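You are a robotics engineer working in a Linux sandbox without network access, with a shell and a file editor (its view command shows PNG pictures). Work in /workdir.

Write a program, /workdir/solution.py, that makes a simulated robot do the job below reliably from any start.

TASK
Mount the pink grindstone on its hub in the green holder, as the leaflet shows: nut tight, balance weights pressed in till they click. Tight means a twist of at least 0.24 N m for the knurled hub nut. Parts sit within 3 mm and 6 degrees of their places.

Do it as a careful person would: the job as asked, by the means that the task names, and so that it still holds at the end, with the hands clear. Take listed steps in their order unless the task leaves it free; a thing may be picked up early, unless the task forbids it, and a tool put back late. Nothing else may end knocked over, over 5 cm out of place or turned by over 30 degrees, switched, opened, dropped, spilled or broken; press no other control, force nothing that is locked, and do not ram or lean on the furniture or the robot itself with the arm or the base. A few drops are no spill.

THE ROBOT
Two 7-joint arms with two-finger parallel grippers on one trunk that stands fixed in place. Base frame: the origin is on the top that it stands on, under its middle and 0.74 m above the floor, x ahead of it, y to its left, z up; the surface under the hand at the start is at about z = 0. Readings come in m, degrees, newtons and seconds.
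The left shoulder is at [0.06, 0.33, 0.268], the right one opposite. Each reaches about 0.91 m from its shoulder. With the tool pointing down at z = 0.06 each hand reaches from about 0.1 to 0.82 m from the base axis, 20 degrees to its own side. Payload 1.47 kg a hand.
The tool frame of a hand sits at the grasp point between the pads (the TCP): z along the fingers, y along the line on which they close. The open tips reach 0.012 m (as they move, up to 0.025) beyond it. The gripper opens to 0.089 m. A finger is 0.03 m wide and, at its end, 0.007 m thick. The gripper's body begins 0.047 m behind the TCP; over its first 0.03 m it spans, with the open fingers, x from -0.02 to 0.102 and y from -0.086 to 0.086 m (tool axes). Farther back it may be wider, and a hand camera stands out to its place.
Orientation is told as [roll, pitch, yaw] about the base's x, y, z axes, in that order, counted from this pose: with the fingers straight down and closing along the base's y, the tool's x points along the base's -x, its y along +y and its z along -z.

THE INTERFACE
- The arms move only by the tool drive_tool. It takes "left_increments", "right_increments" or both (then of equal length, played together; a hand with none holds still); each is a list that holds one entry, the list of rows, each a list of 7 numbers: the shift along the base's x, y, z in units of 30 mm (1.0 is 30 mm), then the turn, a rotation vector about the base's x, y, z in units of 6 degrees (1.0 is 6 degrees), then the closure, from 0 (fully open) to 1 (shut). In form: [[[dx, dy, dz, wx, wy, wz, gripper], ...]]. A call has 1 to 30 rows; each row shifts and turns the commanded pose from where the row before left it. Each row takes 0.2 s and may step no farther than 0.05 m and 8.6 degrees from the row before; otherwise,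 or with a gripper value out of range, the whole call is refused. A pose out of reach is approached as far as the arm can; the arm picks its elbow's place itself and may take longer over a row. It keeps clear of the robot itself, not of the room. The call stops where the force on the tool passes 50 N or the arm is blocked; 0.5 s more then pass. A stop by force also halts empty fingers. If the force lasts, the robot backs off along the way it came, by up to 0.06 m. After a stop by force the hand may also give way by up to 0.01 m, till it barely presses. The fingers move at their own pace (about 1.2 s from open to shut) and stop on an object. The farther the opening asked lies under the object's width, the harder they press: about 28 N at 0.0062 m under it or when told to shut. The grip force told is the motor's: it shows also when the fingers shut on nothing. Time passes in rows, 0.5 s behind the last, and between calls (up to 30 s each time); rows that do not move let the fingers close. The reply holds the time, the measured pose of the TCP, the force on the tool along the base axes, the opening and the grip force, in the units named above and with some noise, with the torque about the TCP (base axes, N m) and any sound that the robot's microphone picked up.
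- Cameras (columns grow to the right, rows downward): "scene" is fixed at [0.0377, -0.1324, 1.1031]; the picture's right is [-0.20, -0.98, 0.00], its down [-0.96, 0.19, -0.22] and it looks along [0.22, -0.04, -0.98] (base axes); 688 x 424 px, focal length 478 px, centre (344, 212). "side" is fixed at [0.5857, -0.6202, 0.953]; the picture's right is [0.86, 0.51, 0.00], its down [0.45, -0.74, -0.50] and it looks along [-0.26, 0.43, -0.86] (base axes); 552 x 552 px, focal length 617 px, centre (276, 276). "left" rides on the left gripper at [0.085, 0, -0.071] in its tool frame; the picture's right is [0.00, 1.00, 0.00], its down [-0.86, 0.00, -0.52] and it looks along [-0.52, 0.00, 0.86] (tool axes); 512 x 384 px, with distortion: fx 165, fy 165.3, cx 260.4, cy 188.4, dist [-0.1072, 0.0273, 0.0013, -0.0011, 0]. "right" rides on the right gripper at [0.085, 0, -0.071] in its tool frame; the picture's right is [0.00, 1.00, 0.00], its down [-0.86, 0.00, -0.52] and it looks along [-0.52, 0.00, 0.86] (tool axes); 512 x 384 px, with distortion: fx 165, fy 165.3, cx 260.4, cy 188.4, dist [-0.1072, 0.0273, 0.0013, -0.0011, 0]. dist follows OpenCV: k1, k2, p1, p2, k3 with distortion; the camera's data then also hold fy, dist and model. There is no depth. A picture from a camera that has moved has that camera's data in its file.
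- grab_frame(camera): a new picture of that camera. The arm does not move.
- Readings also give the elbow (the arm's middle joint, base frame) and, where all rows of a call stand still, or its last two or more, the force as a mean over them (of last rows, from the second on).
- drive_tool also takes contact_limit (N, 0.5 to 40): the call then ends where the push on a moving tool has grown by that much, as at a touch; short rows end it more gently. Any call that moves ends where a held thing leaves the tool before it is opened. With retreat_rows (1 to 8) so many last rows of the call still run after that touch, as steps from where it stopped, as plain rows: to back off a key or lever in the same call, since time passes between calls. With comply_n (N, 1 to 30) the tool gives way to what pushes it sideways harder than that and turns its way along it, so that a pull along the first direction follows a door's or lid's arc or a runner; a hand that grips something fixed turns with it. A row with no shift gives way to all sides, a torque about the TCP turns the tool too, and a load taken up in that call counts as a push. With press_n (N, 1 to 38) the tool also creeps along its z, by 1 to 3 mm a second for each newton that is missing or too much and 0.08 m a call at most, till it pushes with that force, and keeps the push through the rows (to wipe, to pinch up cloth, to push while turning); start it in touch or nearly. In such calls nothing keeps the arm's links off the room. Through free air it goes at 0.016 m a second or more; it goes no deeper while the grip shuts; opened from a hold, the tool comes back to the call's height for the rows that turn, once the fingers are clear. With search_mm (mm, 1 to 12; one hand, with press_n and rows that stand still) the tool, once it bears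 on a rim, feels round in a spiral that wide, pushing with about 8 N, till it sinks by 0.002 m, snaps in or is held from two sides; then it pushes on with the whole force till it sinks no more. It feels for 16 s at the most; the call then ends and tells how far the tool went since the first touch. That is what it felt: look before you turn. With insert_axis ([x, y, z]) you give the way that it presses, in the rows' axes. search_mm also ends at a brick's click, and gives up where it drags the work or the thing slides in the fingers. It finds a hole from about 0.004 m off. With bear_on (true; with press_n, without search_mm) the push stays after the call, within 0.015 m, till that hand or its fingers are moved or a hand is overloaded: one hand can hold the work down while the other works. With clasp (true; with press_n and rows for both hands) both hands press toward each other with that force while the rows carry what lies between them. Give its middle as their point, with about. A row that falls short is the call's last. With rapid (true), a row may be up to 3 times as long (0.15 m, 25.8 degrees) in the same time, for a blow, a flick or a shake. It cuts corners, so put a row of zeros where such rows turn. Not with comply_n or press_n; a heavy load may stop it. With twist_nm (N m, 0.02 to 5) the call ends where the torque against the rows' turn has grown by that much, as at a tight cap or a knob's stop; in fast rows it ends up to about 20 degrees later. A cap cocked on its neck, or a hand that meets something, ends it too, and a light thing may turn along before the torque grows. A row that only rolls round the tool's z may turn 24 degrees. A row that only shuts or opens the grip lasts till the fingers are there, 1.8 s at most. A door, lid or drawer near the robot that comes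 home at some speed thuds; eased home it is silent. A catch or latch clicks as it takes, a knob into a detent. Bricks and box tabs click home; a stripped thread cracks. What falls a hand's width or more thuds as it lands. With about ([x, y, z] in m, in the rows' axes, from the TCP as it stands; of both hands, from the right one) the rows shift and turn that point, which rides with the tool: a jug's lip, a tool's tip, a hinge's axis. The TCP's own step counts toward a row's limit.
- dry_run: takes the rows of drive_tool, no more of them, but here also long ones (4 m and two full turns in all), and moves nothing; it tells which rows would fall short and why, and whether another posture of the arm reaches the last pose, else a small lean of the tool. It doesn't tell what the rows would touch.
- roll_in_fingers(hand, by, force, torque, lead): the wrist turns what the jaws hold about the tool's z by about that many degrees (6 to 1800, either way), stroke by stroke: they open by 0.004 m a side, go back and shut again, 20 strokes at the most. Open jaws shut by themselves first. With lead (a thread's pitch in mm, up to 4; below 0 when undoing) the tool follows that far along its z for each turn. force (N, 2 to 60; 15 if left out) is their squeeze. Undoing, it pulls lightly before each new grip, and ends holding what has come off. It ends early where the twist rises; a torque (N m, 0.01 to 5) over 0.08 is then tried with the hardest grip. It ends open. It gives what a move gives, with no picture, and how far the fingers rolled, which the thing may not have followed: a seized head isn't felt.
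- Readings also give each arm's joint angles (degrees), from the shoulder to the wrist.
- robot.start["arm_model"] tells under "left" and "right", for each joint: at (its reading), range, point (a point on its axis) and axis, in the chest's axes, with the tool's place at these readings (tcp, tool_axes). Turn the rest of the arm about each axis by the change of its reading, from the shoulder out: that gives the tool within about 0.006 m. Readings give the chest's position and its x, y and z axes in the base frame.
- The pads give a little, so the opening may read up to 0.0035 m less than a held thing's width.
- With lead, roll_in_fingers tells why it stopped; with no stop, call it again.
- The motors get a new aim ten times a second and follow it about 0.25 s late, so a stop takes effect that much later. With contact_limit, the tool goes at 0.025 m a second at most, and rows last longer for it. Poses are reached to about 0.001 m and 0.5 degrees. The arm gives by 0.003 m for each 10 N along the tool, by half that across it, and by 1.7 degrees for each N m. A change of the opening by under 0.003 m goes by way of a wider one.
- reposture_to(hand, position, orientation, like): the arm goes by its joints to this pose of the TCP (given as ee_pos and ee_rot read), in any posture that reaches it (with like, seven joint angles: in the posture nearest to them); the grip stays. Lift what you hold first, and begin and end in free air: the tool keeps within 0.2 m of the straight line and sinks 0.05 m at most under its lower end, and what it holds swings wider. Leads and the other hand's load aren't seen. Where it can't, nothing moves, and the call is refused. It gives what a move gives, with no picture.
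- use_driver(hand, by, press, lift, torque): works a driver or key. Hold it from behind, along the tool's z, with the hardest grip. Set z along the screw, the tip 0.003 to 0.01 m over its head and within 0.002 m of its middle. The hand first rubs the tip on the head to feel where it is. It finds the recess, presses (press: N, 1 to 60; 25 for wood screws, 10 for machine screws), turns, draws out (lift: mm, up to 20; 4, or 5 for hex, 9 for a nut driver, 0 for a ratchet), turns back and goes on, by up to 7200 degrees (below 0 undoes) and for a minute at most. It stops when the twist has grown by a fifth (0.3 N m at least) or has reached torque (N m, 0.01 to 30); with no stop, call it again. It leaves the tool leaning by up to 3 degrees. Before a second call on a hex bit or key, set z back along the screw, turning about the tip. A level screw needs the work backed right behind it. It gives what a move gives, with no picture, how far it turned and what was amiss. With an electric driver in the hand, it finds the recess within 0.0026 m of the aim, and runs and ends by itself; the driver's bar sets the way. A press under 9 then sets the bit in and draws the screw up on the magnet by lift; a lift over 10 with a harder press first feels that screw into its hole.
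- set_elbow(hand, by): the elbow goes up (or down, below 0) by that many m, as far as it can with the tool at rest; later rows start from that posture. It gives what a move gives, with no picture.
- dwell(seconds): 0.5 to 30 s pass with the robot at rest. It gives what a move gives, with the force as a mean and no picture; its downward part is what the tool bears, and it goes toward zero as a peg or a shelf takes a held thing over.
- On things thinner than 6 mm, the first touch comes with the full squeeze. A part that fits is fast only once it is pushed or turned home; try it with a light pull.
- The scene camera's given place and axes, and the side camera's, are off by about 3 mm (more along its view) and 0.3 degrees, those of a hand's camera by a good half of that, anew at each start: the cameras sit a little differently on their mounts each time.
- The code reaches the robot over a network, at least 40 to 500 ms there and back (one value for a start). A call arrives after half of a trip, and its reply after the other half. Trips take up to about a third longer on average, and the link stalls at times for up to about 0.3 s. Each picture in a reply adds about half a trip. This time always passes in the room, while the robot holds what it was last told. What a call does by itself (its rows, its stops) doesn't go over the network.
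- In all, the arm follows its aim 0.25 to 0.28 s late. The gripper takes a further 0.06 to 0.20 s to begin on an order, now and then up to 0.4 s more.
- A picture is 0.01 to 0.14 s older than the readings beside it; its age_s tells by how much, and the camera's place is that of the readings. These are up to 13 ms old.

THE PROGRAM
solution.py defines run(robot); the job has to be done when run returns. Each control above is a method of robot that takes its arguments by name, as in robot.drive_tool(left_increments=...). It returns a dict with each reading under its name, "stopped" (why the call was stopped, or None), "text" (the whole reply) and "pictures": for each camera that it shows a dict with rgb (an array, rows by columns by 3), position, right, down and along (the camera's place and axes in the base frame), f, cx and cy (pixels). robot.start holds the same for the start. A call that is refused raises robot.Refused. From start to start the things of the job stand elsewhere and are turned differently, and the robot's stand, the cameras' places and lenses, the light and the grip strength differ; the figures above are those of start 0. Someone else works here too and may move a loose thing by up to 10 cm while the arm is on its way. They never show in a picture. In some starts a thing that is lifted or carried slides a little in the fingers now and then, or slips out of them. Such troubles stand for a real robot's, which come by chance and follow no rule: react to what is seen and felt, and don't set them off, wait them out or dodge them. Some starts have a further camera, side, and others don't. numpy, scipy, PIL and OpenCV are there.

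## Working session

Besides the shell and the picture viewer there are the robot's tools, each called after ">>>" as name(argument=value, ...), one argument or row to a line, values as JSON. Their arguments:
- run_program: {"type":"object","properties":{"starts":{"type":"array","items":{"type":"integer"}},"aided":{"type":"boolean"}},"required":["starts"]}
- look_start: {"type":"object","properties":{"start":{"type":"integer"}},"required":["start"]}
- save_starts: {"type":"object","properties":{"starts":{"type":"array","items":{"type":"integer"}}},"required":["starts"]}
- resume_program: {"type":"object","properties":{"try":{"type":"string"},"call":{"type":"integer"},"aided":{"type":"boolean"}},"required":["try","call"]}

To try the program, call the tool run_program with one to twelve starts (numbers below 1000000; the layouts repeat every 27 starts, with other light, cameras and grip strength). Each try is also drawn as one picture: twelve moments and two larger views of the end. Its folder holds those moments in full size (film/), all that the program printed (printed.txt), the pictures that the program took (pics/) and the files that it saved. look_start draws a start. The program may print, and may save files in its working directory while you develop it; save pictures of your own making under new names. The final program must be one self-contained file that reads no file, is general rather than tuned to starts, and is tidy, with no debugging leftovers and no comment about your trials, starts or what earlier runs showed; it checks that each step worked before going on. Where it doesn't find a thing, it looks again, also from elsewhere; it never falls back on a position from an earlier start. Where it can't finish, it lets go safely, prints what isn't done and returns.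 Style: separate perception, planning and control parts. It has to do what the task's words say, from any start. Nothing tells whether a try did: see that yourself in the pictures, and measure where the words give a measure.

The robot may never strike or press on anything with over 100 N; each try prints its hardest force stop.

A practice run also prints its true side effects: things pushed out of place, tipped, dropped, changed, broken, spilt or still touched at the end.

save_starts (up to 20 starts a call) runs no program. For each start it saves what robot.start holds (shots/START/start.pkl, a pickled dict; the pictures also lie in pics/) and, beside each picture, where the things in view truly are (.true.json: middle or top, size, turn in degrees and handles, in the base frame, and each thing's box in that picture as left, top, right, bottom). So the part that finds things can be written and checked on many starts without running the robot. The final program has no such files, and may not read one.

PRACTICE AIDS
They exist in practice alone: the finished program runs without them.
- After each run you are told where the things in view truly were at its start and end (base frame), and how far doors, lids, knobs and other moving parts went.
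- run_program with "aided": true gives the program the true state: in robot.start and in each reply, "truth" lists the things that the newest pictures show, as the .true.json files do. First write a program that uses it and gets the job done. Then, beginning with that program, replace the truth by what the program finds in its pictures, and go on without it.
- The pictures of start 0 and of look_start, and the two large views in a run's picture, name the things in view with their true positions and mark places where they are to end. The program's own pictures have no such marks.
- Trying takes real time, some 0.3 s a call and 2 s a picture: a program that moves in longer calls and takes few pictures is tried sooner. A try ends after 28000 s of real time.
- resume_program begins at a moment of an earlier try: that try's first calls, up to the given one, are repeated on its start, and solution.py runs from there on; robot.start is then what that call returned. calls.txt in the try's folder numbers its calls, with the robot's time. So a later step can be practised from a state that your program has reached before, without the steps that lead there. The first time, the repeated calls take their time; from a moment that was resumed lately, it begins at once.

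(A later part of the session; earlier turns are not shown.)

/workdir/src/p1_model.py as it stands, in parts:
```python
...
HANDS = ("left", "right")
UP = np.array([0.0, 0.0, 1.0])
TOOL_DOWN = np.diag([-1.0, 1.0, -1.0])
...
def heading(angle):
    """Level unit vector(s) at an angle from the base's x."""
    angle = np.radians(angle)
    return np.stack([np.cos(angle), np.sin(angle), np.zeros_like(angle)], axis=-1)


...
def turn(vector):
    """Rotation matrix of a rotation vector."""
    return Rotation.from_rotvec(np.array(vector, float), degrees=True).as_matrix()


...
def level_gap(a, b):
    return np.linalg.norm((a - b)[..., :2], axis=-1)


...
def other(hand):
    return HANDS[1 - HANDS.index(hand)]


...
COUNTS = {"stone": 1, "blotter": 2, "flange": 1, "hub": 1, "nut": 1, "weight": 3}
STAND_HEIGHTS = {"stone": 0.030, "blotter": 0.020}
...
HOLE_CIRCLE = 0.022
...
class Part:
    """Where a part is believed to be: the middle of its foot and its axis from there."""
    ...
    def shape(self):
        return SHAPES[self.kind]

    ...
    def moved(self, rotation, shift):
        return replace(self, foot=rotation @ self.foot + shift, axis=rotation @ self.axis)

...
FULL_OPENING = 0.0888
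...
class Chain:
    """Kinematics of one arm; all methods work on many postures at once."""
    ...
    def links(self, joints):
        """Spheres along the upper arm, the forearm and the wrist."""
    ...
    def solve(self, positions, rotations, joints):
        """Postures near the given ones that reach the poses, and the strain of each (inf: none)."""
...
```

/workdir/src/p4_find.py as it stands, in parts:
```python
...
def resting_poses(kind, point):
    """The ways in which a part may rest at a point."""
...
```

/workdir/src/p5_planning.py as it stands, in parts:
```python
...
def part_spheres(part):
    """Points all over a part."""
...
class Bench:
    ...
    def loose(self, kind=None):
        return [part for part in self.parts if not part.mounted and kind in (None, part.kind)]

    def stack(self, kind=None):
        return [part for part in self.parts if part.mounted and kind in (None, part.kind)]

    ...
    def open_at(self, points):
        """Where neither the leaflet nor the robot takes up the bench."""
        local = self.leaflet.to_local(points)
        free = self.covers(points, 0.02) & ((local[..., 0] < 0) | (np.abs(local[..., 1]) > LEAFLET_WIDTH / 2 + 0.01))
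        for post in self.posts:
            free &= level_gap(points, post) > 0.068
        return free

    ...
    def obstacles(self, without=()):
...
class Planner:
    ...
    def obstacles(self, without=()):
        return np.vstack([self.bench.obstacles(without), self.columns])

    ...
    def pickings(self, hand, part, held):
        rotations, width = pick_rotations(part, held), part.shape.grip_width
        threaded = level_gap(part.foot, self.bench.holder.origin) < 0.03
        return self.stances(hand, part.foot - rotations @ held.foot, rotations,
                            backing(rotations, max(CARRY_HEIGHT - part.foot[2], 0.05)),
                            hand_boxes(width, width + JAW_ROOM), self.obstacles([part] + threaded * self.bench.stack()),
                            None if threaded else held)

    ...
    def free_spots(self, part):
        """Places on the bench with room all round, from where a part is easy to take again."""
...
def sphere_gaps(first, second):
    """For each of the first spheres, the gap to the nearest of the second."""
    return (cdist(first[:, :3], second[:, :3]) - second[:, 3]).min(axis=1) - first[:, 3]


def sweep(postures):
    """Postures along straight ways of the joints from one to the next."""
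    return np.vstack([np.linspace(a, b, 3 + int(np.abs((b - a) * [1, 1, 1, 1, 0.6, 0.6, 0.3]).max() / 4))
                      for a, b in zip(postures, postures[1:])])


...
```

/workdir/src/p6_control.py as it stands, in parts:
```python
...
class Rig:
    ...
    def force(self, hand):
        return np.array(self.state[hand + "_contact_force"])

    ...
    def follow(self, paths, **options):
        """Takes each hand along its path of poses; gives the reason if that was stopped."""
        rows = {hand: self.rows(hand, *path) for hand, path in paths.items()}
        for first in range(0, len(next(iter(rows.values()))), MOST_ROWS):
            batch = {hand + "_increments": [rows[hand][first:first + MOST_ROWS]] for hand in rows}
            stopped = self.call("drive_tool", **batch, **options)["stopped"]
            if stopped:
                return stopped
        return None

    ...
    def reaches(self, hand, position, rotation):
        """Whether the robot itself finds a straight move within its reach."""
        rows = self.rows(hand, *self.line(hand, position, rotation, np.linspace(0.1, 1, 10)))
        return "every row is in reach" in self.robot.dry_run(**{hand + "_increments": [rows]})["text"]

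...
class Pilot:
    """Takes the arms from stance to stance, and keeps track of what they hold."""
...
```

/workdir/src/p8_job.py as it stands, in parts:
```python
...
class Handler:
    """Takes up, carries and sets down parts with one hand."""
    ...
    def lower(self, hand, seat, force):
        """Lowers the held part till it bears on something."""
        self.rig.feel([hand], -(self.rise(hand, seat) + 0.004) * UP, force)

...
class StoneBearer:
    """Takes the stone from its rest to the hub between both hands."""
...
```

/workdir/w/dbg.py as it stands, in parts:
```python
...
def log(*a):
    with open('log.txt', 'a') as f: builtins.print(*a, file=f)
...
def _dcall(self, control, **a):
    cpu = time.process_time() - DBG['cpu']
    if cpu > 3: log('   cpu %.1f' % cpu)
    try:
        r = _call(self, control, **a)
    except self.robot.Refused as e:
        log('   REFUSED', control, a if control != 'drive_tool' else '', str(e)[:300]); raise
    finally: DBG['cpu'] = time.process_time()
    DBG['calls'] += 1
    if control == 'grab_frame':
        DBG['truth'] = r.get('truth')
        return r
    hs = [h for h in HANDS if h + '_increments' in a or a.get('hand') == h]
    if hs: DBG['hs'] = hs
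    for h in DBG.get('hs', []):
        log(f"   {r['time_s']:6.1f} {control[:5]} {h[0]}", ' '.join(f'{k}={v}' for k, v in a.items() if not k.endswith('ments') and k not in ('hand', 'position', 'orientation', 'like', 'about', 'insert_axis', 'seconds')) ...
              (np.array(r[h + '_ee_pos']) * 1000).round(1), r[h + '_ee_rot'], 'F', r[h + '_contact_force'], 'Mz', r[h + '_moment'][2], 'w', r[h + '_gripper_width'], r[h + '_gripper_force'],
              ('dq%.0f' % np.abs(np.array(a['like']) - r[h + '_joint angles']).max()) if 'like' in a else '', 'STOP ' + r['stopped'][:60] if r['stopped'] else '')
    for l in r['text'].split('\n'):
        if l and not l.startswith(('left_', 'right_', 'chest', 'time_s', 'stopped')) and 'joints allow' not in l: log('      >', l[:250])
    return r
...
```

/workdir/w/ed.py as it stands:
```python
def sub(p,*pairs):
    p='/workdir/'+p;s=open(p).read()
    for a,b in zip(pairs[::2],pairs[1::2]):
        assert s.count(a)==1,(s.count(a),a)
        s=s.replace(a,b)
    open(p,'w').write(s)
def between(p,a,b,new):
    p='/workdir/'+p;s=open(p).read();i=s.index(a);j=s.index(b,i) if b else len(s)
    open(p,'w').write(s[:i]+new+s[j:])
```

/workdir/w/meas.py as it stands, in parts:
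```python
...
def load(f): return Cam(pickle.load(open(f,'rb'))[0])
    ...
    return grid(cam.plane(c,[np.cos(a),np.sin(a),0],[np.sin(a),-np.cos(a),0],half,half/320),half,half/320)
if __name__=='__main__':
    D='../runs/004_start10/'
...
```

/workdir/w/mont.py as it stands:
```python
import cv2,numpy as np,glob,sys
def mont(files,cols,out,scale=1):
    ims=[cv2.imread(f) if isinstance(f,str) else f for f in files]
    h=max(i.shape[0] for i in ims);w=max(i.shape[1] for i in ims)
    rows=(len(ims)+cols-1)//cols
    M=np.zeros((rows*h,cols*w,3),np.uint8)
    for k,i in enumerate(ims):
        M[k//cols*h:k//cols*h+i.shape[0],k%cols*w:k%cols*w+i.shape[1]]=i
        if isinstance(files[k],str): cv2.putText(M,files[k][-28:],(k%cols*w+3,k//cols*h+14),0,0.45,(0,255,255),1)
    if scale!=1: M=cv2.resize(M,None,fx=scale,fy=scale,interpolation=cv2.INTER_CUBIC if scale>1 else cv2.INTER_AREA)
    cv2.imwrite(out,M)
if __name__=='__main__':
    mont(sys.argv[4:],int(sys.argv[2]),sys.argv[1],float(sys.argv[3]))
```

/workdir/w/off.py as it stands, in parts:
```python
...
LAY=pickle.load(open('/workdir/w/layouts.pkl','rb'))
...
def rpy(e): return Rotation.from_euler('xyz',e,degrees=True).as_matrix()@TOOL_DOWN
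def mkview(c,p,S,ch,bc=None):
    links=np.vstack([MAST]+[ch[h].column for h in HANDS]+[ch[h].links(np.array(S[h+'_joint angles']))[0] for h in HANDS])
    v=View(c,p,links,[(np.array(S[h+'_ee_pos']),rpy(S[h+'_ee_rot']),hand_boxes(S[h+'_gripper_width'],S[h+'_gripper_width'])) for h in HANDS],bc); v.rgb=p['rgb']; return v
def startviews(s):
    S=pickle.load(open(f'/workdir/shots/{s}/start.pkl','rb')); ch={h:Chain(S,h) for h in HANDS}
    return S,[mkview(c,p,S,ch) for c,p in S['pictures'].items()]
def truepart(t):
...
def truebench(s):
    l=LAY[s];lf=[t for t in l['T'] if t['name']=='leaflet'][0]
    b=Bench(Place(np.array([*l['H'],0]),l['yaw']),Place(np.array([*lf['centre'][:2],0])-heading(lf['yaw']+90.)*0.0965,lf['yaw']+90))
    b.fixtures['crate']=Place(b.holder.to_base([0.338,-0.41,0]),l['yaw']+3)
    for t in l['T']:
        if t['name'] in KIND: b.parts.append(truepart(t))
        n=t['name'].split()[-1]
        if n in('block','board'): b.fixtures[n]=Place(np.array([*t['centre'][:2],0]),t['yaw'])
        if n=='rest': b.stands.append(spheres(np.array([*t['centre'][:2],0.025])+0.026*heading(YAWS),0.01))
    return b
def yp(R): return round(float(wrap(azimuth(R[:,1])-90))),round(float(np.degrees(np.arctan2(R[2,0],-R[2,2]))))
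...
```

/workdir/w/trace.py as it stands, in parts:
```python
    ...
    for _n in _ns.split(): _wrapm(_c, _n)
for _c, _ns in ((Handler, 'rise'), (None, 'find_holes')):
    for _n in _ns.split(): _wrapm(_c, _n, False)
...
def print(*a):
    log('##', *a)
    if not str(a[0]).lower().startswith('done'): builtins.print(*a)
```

>>> run_program(
  starts=[37,31],
  aided=true,
)

```text
start 37: the program crashed; ended at 59 s after 38 calls; force stops 0; side effects: none; picture: runs/014_start37/film.png
truly, at the start (base frame, m): wheel hub middle [0.203, 0.226, 0.035], turned -147.0 degrees; blue card blotter middle [0.433, 0.235, 0.021], turned -104.0 degrees; pink grindstone middle [0.369, -0.309, 0.038], turned -99.0 degrees; blue card blotter middle [0.41, 0.142, 0.021], turned -104.0 degrees; outer flange middle [0.279, 0.067, 0.006], turned -123.0 degrees; knurled hub nut middle [0.13, -0.104, 0.01], turned -11.0 degrees; brass balance weight middle [0.21, -0.262, 0.012], turned 159.0 degrees; brass balance weight middle [0.32, -0.198, 0.012], turned -134.0 degrees; brass balance weight middle [0.179, -0.137, 0.012], turned -69.0 degrees; leaflet middle [0.634, -0.068, 0.133], turned -94.0 degrees; blotter board middle [0.422, 0.189, 0.013], turned -104.0 degrees; wheel rest middle [0.369, -0.309, 0.019], turned -99.0 degrees; weight block middle [0.255, -0.31, 0.007], turned -90.0 degrees
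truly, at the end (base frame, m): wheel hub middle [0.203, 0.226, 0.035], turned -147.0 degrees; blue card blotter middle [0.433, 0.235, 0.021], turned -104.0 degrees; pink grindstone middle [0.369, -0.309, 0.038], turned -99.0 degrees; blue card blotter middle [0.41, 0.142, 0.021], turned -104.0 degrees; outer flange middle [0.279, 0.067, 0.006], turned -123.0 degrees; knurled hub nut middle [0.13, -0.104, 0.01], turned -11.0 degrees; brass balance weight middle [0.21, -0.262, 0.012], turned 159.0 degrees; brass balance weight middle [0.32, -0.198, 0.012], turned -134.0 degrees; brass balance weight middle [0.179, -0.137, 0.012], turned -69.0 degrees; wheel rest middle [0.369, -0.309, 0.019], turned -99.0 degrees; weight block middle [0.255, -0.31, 0.007], turned -90.0 degrees; blotter board middle [0.422, 0.189, 0.013], turned -104.0 degrees; leaflet middle [0.634, -0.068, 0.133], turned -94.0 degrees
Traceback (most recent call last):
  File "solution.py", line 1985, in run
    job.persist(steps[0][1])
    ~~~~~~~~~~~^^^^^^^^^^^^^
  File "solution.py", line 1840, in persist
    if step():
       ~~~~^^
  File "solution.py", line 1868, in mount_hub
    hand = handler.fetch("hub", seats)
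  File "solution.py", line 1627, in fetch
    plans = [(part, *plan) for part in parts if (plan := self.planner.picking(part, seats, spoilt))]
                                                         ~~~~~~~~~~~~~~~~~~~~^^^^^^^^^^^^^^^^^^^^^
  File "solution.py", line 1106, in picking
    for stance in self.pickings(hand, part, held)]
                  ~~~~~~~~~~~~~^^^^^^^^^^^^^^^^^^
  File "solution.py", line 1092, in pickings
    hand_boxes(width, width + JAW_ROOM), self.obstacles([part] + threaded * self.bench.stack()),
                                                                 ~~~~~~~~~^~~~~~~~~~~~~~~~~~~~
TypeError: can't multiply sequence by non-int of type 'numpy.bool'

start 31: the program crashed; ended at 44 s after 37 calls; force stops 0; side effects: none; picture: runs/014_start31/film.png
truly, at the start (base frame, m): wheel hub middle [0.247, 0.367, 0.035], turned 60.0 degrees; blue card blotter middle [0.408, 0.318, 0.021], turned -87.0 degrees; pink grindstone middle [0.335, -0.221, 0.038], turned -74.0 degrees; blue card blotter middle [0.413, 0.222, 0.021], turned -87.0 degrees; outer flange middle [0.183, 0.08, 0.006], turned 33.0 degrees; knurled hub nut middle [0.315, 0.043, 0.01], turned -157.0 degrees; brass balance weight middle [0.2, -0.411, 0.012], turned 138.0 degrees; brass balance weight middle [0.405, -0.37, 0.012], turned 67.0 degrees; brass balance weight middle [0.105, -0.225, 0.012], turned -14.0 degrees; black crate middle [0.67, -0.485, 0.052], turned -87.0 degrees; wheel rest middle [0.335, -0.221, 0.019], turned -74.0 degrees; leaflet middle [0.631, -0.075, 0.133], turned -98.0 degrees; weight block middle [0.255, -0.31, 0.007], turned -90.0 degrees; blotter board middle [0.41, 0.27, 0.013], turned -87.0 degrees
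truly, at the end (base frame, m): wheel hub middle [0.247, 0.367, 0.035], turned 60.0 degrees; blue card blotter middle [0.408, 0.318, 0.021], turned -87.0 degrees; pink grindstone middle [0.335, -0.221, 0.038], turned -74.0 degrees; blue card blotter middle [0.413, 0.222, 0.021], turned -87.0 degrees; outer flange middle [0.183, 0.08, 0.006], turned 33.0 degrees; knurled hub nut middle [0.315, 0.043, 0.01], turned -157.0 degrees; brass balance weight middle [0.2, -0.411, 0.012], turned 138.0 degrees; brass balance weight middle [0.405, -0.37, 0.012], turned 67.0 degrees; brass balance weight middle [0.105, -0.225, 0.012], turned -14.0 degrees; wheel rest middle [0.335, -0.221, 0.019], turned -74.0 degrees; weight block middle [0.255, -0.31, 0.007], turned -90.0 degrees; leaflet middle [0.631, -0.075, 0.133], turned -98.0 degrees; blotter board middle [0.41, 0.27, 0.013], turned -87.0 degrees
Traceback (most recent call last):
  File "solution.py", line 1985, in run
    job.persist(steps[0][1])
    ~~~~~~~~~~~^^^^^^^^^^^^^
  File "solution.py", line 1840, in persist
    if step():
       ~~~~^^
  File "solution.py", line 1868, in mount_hub
    hand = handler.fetch("hub", seats)
  File "solution.py", line 1627, in fetch
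    plans = [(part, *plan) for part in parts if (plan := self.planner.picking(part, seats, spoilt))]
                                                         ~~~~~~~~~~~~~~~~~~~~^^^^^^^^^^^^^^^^^^^^^
  File "solution.py", line 1106, in picking
    for stance in self.pickings(hand, part, held)]
                  ~~~~~~~~~~~~~^^^^^^^^^^^^^^^^^^
  File "solution.py", line 1092, in pickings
    hand_boxes(width, width + JAW_ROOM), self.obstacles([part] + threaded * self.bench.stack()),
                                                                 ~~~~~~~~~^~~~~~~~~~~~~~~~~~~~
TypeError: can't multiply sequence by non-int of type 'numpy.bool'
```

```bash
cd /workdir/w; python3 - <<'E'
from ed import *
sub('src/p5_planning.py','''        threaded = level_gap(part.foot, self.bench.holder.origin) < 0.03
''','''        beneath = self.bench.stack() if level_gap(part.foot, self.bench.holder.origin) < 0.03 else []
''','''self.obstacles([part] + threaded * self.bench.stack()),
                            None if threaded else held)''','''self.obstacles([part] + beneath), held)''')
sub('w/off.py',"lf['yaw']+90))","lf['yaw']+90),[np.zeros(3),np.array([.06,.33,0]),np.array([.06,-.33,0])])")
E
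cat >> trace.py <<'E'
_run = run
def run(robot):
    try: _run(robot)
    except Exception:
        log(traceback.format_exc()); builtins.print('CRASH', traceback.format_exc().splitlines()[-1])
E
cat > fake.py <<'E'
"""kinematic stand-in with perception replaced by the truth"""
from off import *
import traceback,copy
class Refused(Exception): pass
class Fake:
    Refused=Refused
    def __init__(s,n):
        s.start=S=pickle.load(open(f'/workdir/shots/{n}/start.pkl','rb'));s.ch={h:Chain(S,h) for h in HANDS}
        s.q={h:np.array(S[h+'_joint angles']) for h in HANDS};s.p={h:np.array(S[h+'_ee_pos']) for h in HANDS};s.R={h:rpy(S[h+'_ee_rot']) for h in HANDS};s.w=dict.fromkeys(HANDS,FULL_OPENING);s.n=0;s.notes=[];s.floor=dict.fromkeys(HANDS,0)
    def reply(s,stopped=None,text=''):
        s.n+=1;r=dict(stopped=stopped,text=text,time_s=s.n)
        for h in HANDS:
            near=level_gap(s.p['left'],s.p['right'])<0.2 and s.R['left'][2,2]>-0.9
            r.update({h+'_ee_pos':s.p[h].copy(),h+'_ee_rot':Rotation.from_matrix(s.R[h]@TOOL_DOWN).as_euler('xyz',degrees=True),h+'_gripper_width':s.w[h],h+'_gripper_force':20.,h+'_contact_force':np.zeros(3),h+'_moment':np.array([0,0,0.3]),h+'_joint angles':s.q[h]})
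        return r
    def play(s,h,rows):
        p,R,q=s.p[h],s.R[h],s.q[h];ok=True
        for i,r in enumerate(np.array(rows)):
            assert np.linalg.norm(r[:3])*0.03<=0.05 and np.linalg.norm(r[3:6])*6<=8.6 and 0<=r[6]<=1,r
            p=p+r[:3]*0.03;R=turn(r[3:6]*6)@R
            if i%6==5 or i==len(rows)-1: j,st=s.ch[h].solve(p[None],R[None],q[None]);q=j[0];ok&=bool(np.isfinite(st[0]))
        return p,R,q,ok
    def drive_tool(s,**a):
        for h in HANDS:
            if h+'_increments' in a:
                rows=a[h+'_increments'][0];assert len(rows)<=30
                s.p[h],s.R[h],s.q[h],ok=s.play(h,rows)
                if not ok: s.notes.append('IK:'+'/'.join(f.name for f in traceback.extract_stack()[-7:-3]))
                s.w[h]=max(FULL_OPENING*(1-rows[-1][6]),s.floor[h] if s.w[h]>=s.floor[h] else 0)
        return s.reply(text='heard: snap')
    def dry_run(s,**a):
        (k,v),=a.items();return s.reply(text='every row is in reach' if s.play(k.split('_')[0],v[0])[3] else 'no')
    def dwell(s,seconds): return s.reply()
    def roll_in_fingers(s,hand,**a): s.w[hand]=0.04;return s.reply('the twist at the wrist rose to the torque asked for')
    def grab_frame(s,camera): return dict(text='',pictures=s.start['pictures'])
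    def reposture_to(s,hand,position,orientation,like):
        qs=sweep([s.q[hand],np.array(like)]);o=other(hand)
        g=sphere_gaps(s.ch[hand].links(qs).reshape(-1,4),s.ch[o].links(s.q[o])[0]).min()
        if g<0: s.notes.append(f'ARMS{g:.3f}');raise Refused()
        s.p[hand]=np.array(position);s.R[hand]=rpy(orientation);s.q[hand]=np.array(like);return s.reply()
def go(n,seed=0):
    rng=np.random.default_rng(seed*100+n);G=globals();tb=truebench(n);F=Fake(n);ev=F.notes
    for k in COUNTS:
        while len(tb.loose(k))<COUNTS[k]: tb.parts.append(Part(k,Planner(F.ch,tb).free_spots(None)[0]))
    if seed:
        for p in rng.permutation([p for p in tb.parts if p.kind not in STAND_HEIGHTS])[:3]:
            for _ in range(50):
                q=p.moved(np.eye(3),rng.uniform(0.03,0.1)*heading(rng.uniform(0,360)))
                if p.kind=='weight' and rng.random()<0.6: q=resting_poses('weight',q.foot*[1,1,0])[rng.integers(1,24)]
                o=Planner(F.ch,tb).obstacles([p]);o=o[o[:,2]-o[:,3]<0.06]*[1,1,0,1]
                if sphere_gaps(part_spheres(q)*[1,1,0,1],o).min()>0.02 and tb.open_at(q.foot[None])[0]: p.foot,p.axis=q.foot,q.axis;break
    G.update(find_holder=lambda v:tb.holder,find_leaflet=lambda v,h:tb.leaflet,calibrate=lambda v,h:(h,{}),find_fixtures=lambda b,v:tb.fixtures,
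      find_loose_parts=lambda b,v,l,h:[] if b.parts else tb.parts,fit_part=lambda v,g,*a:(g[0],0.8),fit_resting=lambda v,g,*a:(g[0],0.8 if v else 0))
    a0=rng.uniform(0,120);G['find_holes']=lambda v,f:(f.foot+0.012*UP+HOLE_CIRCLE*heading(a0+np.array([0,120,240.])),0.5)
    out=[];G['print']=lambda *a:None if str(a[0]).lower().startswith(('done','snap')) else out.append(str(a))
    def grasp(self,part,st,held):
        F.floor[st.hand]=part.shape.grip_width;ev.append(f"{part.kind[:2]}{'L'*int(part.lying)}:{st.hand[0]}{yp(st.rotation)[1]}c{st.cost:.0f}");return _g(self,part,st,held)
    def take(self,st,c): ev.append(f'st:{c.touch*1000:.0f}');return _t(self,st,c)
    def reach(self,goal,other_stays=False):
        r=_r(self,goal,other_stays)
        if not r: ev.append('x'+traceback.extract_stack()[-2].name[:3].replace('<ge',traceback.extract_stack()[-4].name[:6]))
        return r
    Handler.grasp=grasp;StoneBearer.take=take;Pilot.reach=reach
    t0=time.time()
    try: run(F)
    except Exception: out.append(traceback.format_exc()[-700:])
    del G['print'];print(n,seed,F.n,f'{time.time()-t0:.0f}s',*ev,*[o[:700 if 'Error' in o else 110] for o in out],flush=True)
_g,_t,_r=Handler.grasp,StoneBearer.take,Pilot.reach
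if __name__=='__main__':
    seed=int(sys.argv[1]);L=list(map(int,sys.argv[2:])) or list(LAY)
    import multiprocessing as mp
    with mp.get_context('fork').Pool(2) as P: P.starmap(go,[(n,seed) for n in L],1)
E
export OMP_NUM_THREADS=1 OPENBLAS_NUM_THREADS=1; python3 fake.py 0 10 0
```

```text
10 0 25 2s Traceback (most recent call last):
  File "/workdir/w/fake.py", line 65, in go
    try: run(F)
         ~~~^^^
0 0 25 2s Traceback (most recent call last):
  File "/workdir/w/fake.py", line 65, in go
    try: run(F)
         ~~~^^^
```

```bash
cd /workdir && ls -la . src w && wc -l src/* && cat w/build.sh && cat w/fake.py
```

```text
.:
total 140
drwxr-xr-x  9 agent agent   4096 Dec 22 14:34 .
drwxr-xr-x 22 root  root    4096 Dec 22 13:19 ..
drwxr-xr-x  2 agent agent   4096 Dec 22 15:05 __pycache__
drwxr-xr-x  2 agent agent   4096 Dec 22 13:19 pics
drwxr-xr-x 30 agent agent   4096 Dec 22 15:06 runs
drwxr-xr-x 27 agent agent   4096 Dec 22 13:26 shots
-rw-r--r--  1 agent agent 103904 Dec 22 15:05 solution.py
drwxr-xr-x  2 agent agent   4096 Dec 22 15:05 src
drwxr-xr-x  3 agent agent   4096 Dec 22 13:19 start0
drwxr-xr-x  2 agent agent   4096 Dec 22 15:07 w

src:
total 120
drwxr-xr-x 2 agent agent  4096 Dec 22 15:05 .
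drwxr-xr-x 9 agent agent  4096 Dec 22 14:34 ..
-rw-r--r-- 1 agent agent 11477 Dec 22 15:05 p1_model.py
-rw-r--r-- 1 agent agent 12427 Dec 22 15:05 p2_perception.py
-rw-r--r-- 1 agent agent  9477 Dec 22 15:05 p3_fit.py
-rw-r--r-- 1 agent agent  4611 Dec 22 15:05 p4_find.py
-rw-r--r-- 1 agent agent 23976 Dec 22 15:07 p5_planning.py
-rw-r--r-- 1 agent agent 10859 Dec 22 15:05 p6_control.py
-rw-r--r-- 1 agent agent  6721 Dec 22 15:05 p7_scout.py
-rw-r--r-- 1 agent agent 18485 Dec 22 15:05 p8_job.py

w:
total 9000
drwxr-xr-x 2 agent agent    4096 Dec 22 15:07 .
drwxr-xr-x 9 agent agent    4096 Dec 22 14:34 ..
-rw-r--r-- 1 agent agent  820190 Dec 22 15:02 a.png
-rw-r--r-- 1 agent agent 4196571 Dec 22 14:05 b.png
-rwxr-xr-x 1 agent agent     119 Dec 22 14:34 build.sh
-rw-r--r-- 1 agent agent 4025725 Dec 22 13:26 c.png
-rw-r--r-- 1 agent agent    1020 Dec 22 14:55 cal.py
-rw-r--r-- 1 agent agent    3561 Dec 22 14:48 collect.py
-rw-r--r-- 1 agent agent    3105 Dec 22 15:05 dbg.py
-rw-r--r-- 1 agent agent    1913 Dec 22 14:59 det.py
-rw-r--r-- 1 agent agent     633 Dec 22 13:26 e1.py
-rw-r--r-- 1 agent agent    1251 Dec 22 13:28 e2.py
-rw-r--r-- 1 agent agent    1842 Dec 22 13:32 e3.py
-rw-r--r-- 1 agent agent    1444 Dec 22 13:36 e4.py
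-rw-r--r-- 1 agent agent     989 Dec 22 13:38 e5.py
-rw-r--r-- 1 agent agent    1776 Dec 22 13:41 e6.py
-rw-r--r-- 1 agent agent    1606 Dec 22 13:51 e7.py
-rw-r--r-- 1 agent agent    1289 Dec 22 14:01 e8.py
-rw-r--r-- 1 agent agent     339 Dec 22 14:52 ed.py
-rw-r--r-- 1 agent agent    5037 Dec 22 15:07 fake.py
-rw-r--r-- 1 agent agent   55564 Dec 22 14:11 layouts.pkl
-rw-r--r-- 1 agent agent    7466 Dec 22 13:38 lib0.py
-rw-r--r-- 1 agent agent    1636 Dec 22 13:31 meas.py
-rw-r--r-- 1 agent agent     729 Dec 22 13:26 mont.py
-rw-r--r-- 1 agent agent    3625 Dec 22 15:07 off.py
-rw-r--r-- 1 agent agent    1212 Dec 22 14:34 plan_test.py
-rwxr-xr-x 1 agent agent     153 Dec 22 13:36 pr.sh
-rw-r--r-- 1 agent agent    2075 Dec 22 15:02 t.py
-rw-r--r-- 1 agent agent    2895 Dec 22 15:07 trace.py
  290 src/p1_model.py
  237 src/p2_perception.py
  183 src/p3_fit.py
   92 src/p4_find.py
  452 src/p5_planning.py
  217 src/p6_control.py
  128 src/p7_scout.py
  388 src/p8_job.py
 1987 total
#!/bin/bash
cd /workdir; cat src/p[0-9]*.py "$@" > solution.py; python3 -m py_compile solution.py && wc -l solution.py
"""kinematic stand-in with perception replaced by the truth"""
from off import *
import traceback,copy
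class Refused(Exception): pass
class Fake:
    Refused=Refused
    def __init__(s,n):
        s.start=S=pickle.load(open(f'/workdir/shots/{n}/start.pkl','rb'));s.ch={h:Chain(S,h) for h in HANDS}
        s.q={h:np.array(S[h+'_joint angles']) for h in HANDS};s.p={h:np.array(S[h+'_ee_pos']) for h in HANDS};s.R={h:rpy(S[h+'_ee_rot']) for h in HANDS};s.w=dict.fromkeys(HANDS,FULL_OPENING);s.n=0;s.notes=[];s.floor=dict.fromkeys(HANDS,0)
    def reply(s,stopped=None,text=''):
        s.n+=1;r=dict(stopped=stopped,text=text,time_s=s.n)
        for h in HANDS:
            near=level_gap(s.p['left'],s.p['right'])<0.2 and s.R['left'][2,2]>-0.9
            r.update({h+'_ee_pos':s.p[h].copy(),h+'_ee_rot':Rotation.from_matrix(s.R[h]@TOOL_DOWN).as_euler('xyz',degrees=True),h+'_gripper_width':s.w[h],h+'_gripper_force':20.,h+'_contact_force':np.zeros(3),h+'_moment':np.array([0,0,0.3]),h+'_joint angles':s.q[h]})
        return r
    def play(s,h,rows):
        p,R,q=s.p[h],s.R[h],s.q[h];ok=True
        for i,r in enumerate(np.array(rows)):
            assert np.linalg.norm(r[:3])*0.03<=0.05 and np.linalg.norm(r[3:6])*6<=8.6 and 0<=r[6]<=1,r
            p=p+r[:3]*0.03;R=turn(r[3:6]*6)@R
            if i%6==5 or i==len(rows)-1: j,st=s.ch[h].solve(p[None],R[None],q[None]);q=j[0];ok&=bool(np.isfinite(st[0]))
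        return p,R,q,ok
    def drive_tool(s,**a):
        for h in HANDS:
            if h+'_increments' in a:
                rows=a[h+'_increments'][0];assert len(rows)<=30
                s.p[h],s.R[h],s.q[h],ok=s.play(h,rows)
                if not ok: s.notes.append('IK:'+'/'.join(f.name for f in traceback.extract_stack()[-7:-3]))
                s.w[h]=max(FULL_OPENING*(1-rows[-1][6]),s.floor[h] if s.w[h]>=s.floor[h] else 0)
        return s.reply(text='heard: snap')
    def dry_run(s,**a):
        (k,v),=a.items();return s.reply(text='every row is in reach' if s.play(k.split('_')[0],v[0])[3] else 'no')
    def dwell(s,seconds): return s.reply()
    def roll_in_fingers(s,hand,**a): s.w[hand]=0.04;return s.reply('the twist at the wrist rose to the torque asked for')
    def grab_frame(s,camera): return dict(text='',pictures=s.start['pictures'])
    def reposture_to(s,hand,position,orientation,like):
        qs=sweep([s.q[hand],np.array(like)]);o=other(hand)
        g=sphere_gaps(s.ch[hand].links(qs).reshape(-1,4),s.ch[o].links(s.q[o])[0]).min()
        if g<0: s.notes.append(f'ARMS{g:.3f}');raise Refused()
        s.p[hand]=np.array(position);s.R[hand]=rpy(orientation);s.q[hand]=np.array(like);return s.reply()
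def go(n,seed=0):
    rng=np.random.default_rng(seed*100+n);G=globals();tb=truebench(n);F=Fake(n);ev=F.notes
    for k in COUNTS:
        while len(tb.loose(k))<COUNTS[k]: tb.parts.append(Part(k,Planner(F.ch,tb).free_spots(None)[0]))
    if seed:
        for p in rng.permutation([p for p in tb.parts if p.kind not in STAND_HEIGHTS])[:3]:
            for _ in range(50):
                q=p.moved(np.eye(3),rng.uniform(0.03,0.1)*heading(rng.uniform(0,360)))
                if p.kind=='weight' and rng.random()<0.6: q=resting_poses('weight',q.foot*[1,1,0])[rng.integers(1,24)]
                o=Planner(F.ch,tb).obstacles([p]);o=o[o[:,2]-o[:,3]<0.06]*[1,1,0,1]
                if sphere_gaps(part_spheres(q)*[1,1,0,1],o).min()>0.02 and tb.open_at(q.foot[None])[0]: p.foot,p.axis=q.foot,q.axis;break
    G.update(find_holder=lambda v:tb.holder,find_leaflet=lambda v,h:tb.leaflet,calibrate=lambda v,h:(h,{}),find_fixtures=lambda b,v:tb.fixtures,
      find_loose_parts=lambda b,v,l,h:[] if b.parts else tb.parts,fit_part=lambda v,g,*a:(g[0],0.8),fit_resting=lambda v,g,*a:(g[0],0.8 if v else 0))
    a0=rng.uniform(0,120);G['find_holes']=lambda v,f:(f.foot+0.012*UP+HOLE_CIRCLE*heading(a0+np.array([0,120,240.])),0.5)
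    out=[];G['print']=lambda *a:None if str(a[0]).lower().startswith(('done','snap')) else out.append(str(a))
    def grasp(self,part,st,held):
        F.floor[st.hand]=part.shape.grip_width;ev.append(f"{part.kind[:2]}{'L'*int(part.lying)}:{st.hand[0]}{yp(st.rotation)[1]}c{st.cost:.0f}");return _g(self,part,st,held)
    def take(self,st,c): ev.append(f'st:{c.touch*1000:.0f}');return _t(self,st,c)
    def reach(self,goal,other_stays=False):
        r=_r(self,goal,other_stays)
        if not r: ev.append('x'+traceback.extract_stack()[-2].name[:3].replace('<ge',traceback.extract_stack()[-4].name[:6]))
        return r
    Handler.grasp=grasp;StoneBearer.take=take;Pilot.reach=reach
    t0=time.time()
    try: run(F)
    except Exception: out.append(traceback.format_exc()[-700:])
    del G['print'];print(n,seed,F.n,f'{time.time()-t0:.0f}s',*ev,*[o[:700 if 'Error' in o else 110] for o in out],flush=True)
_g,_t,_r=Handler.grasp,StoneBearer.take,Pilot.reach
if __name__=='__main__':
    seed=int(sys.argv[1]);L=list(map(int,sys.argv[2:])) or list(LAY)
    import multiprocessing as mp
    with mp.get_context('fork').Pool(2) as P: P.starmap(go,[(n,seed) for n in L],1)
```

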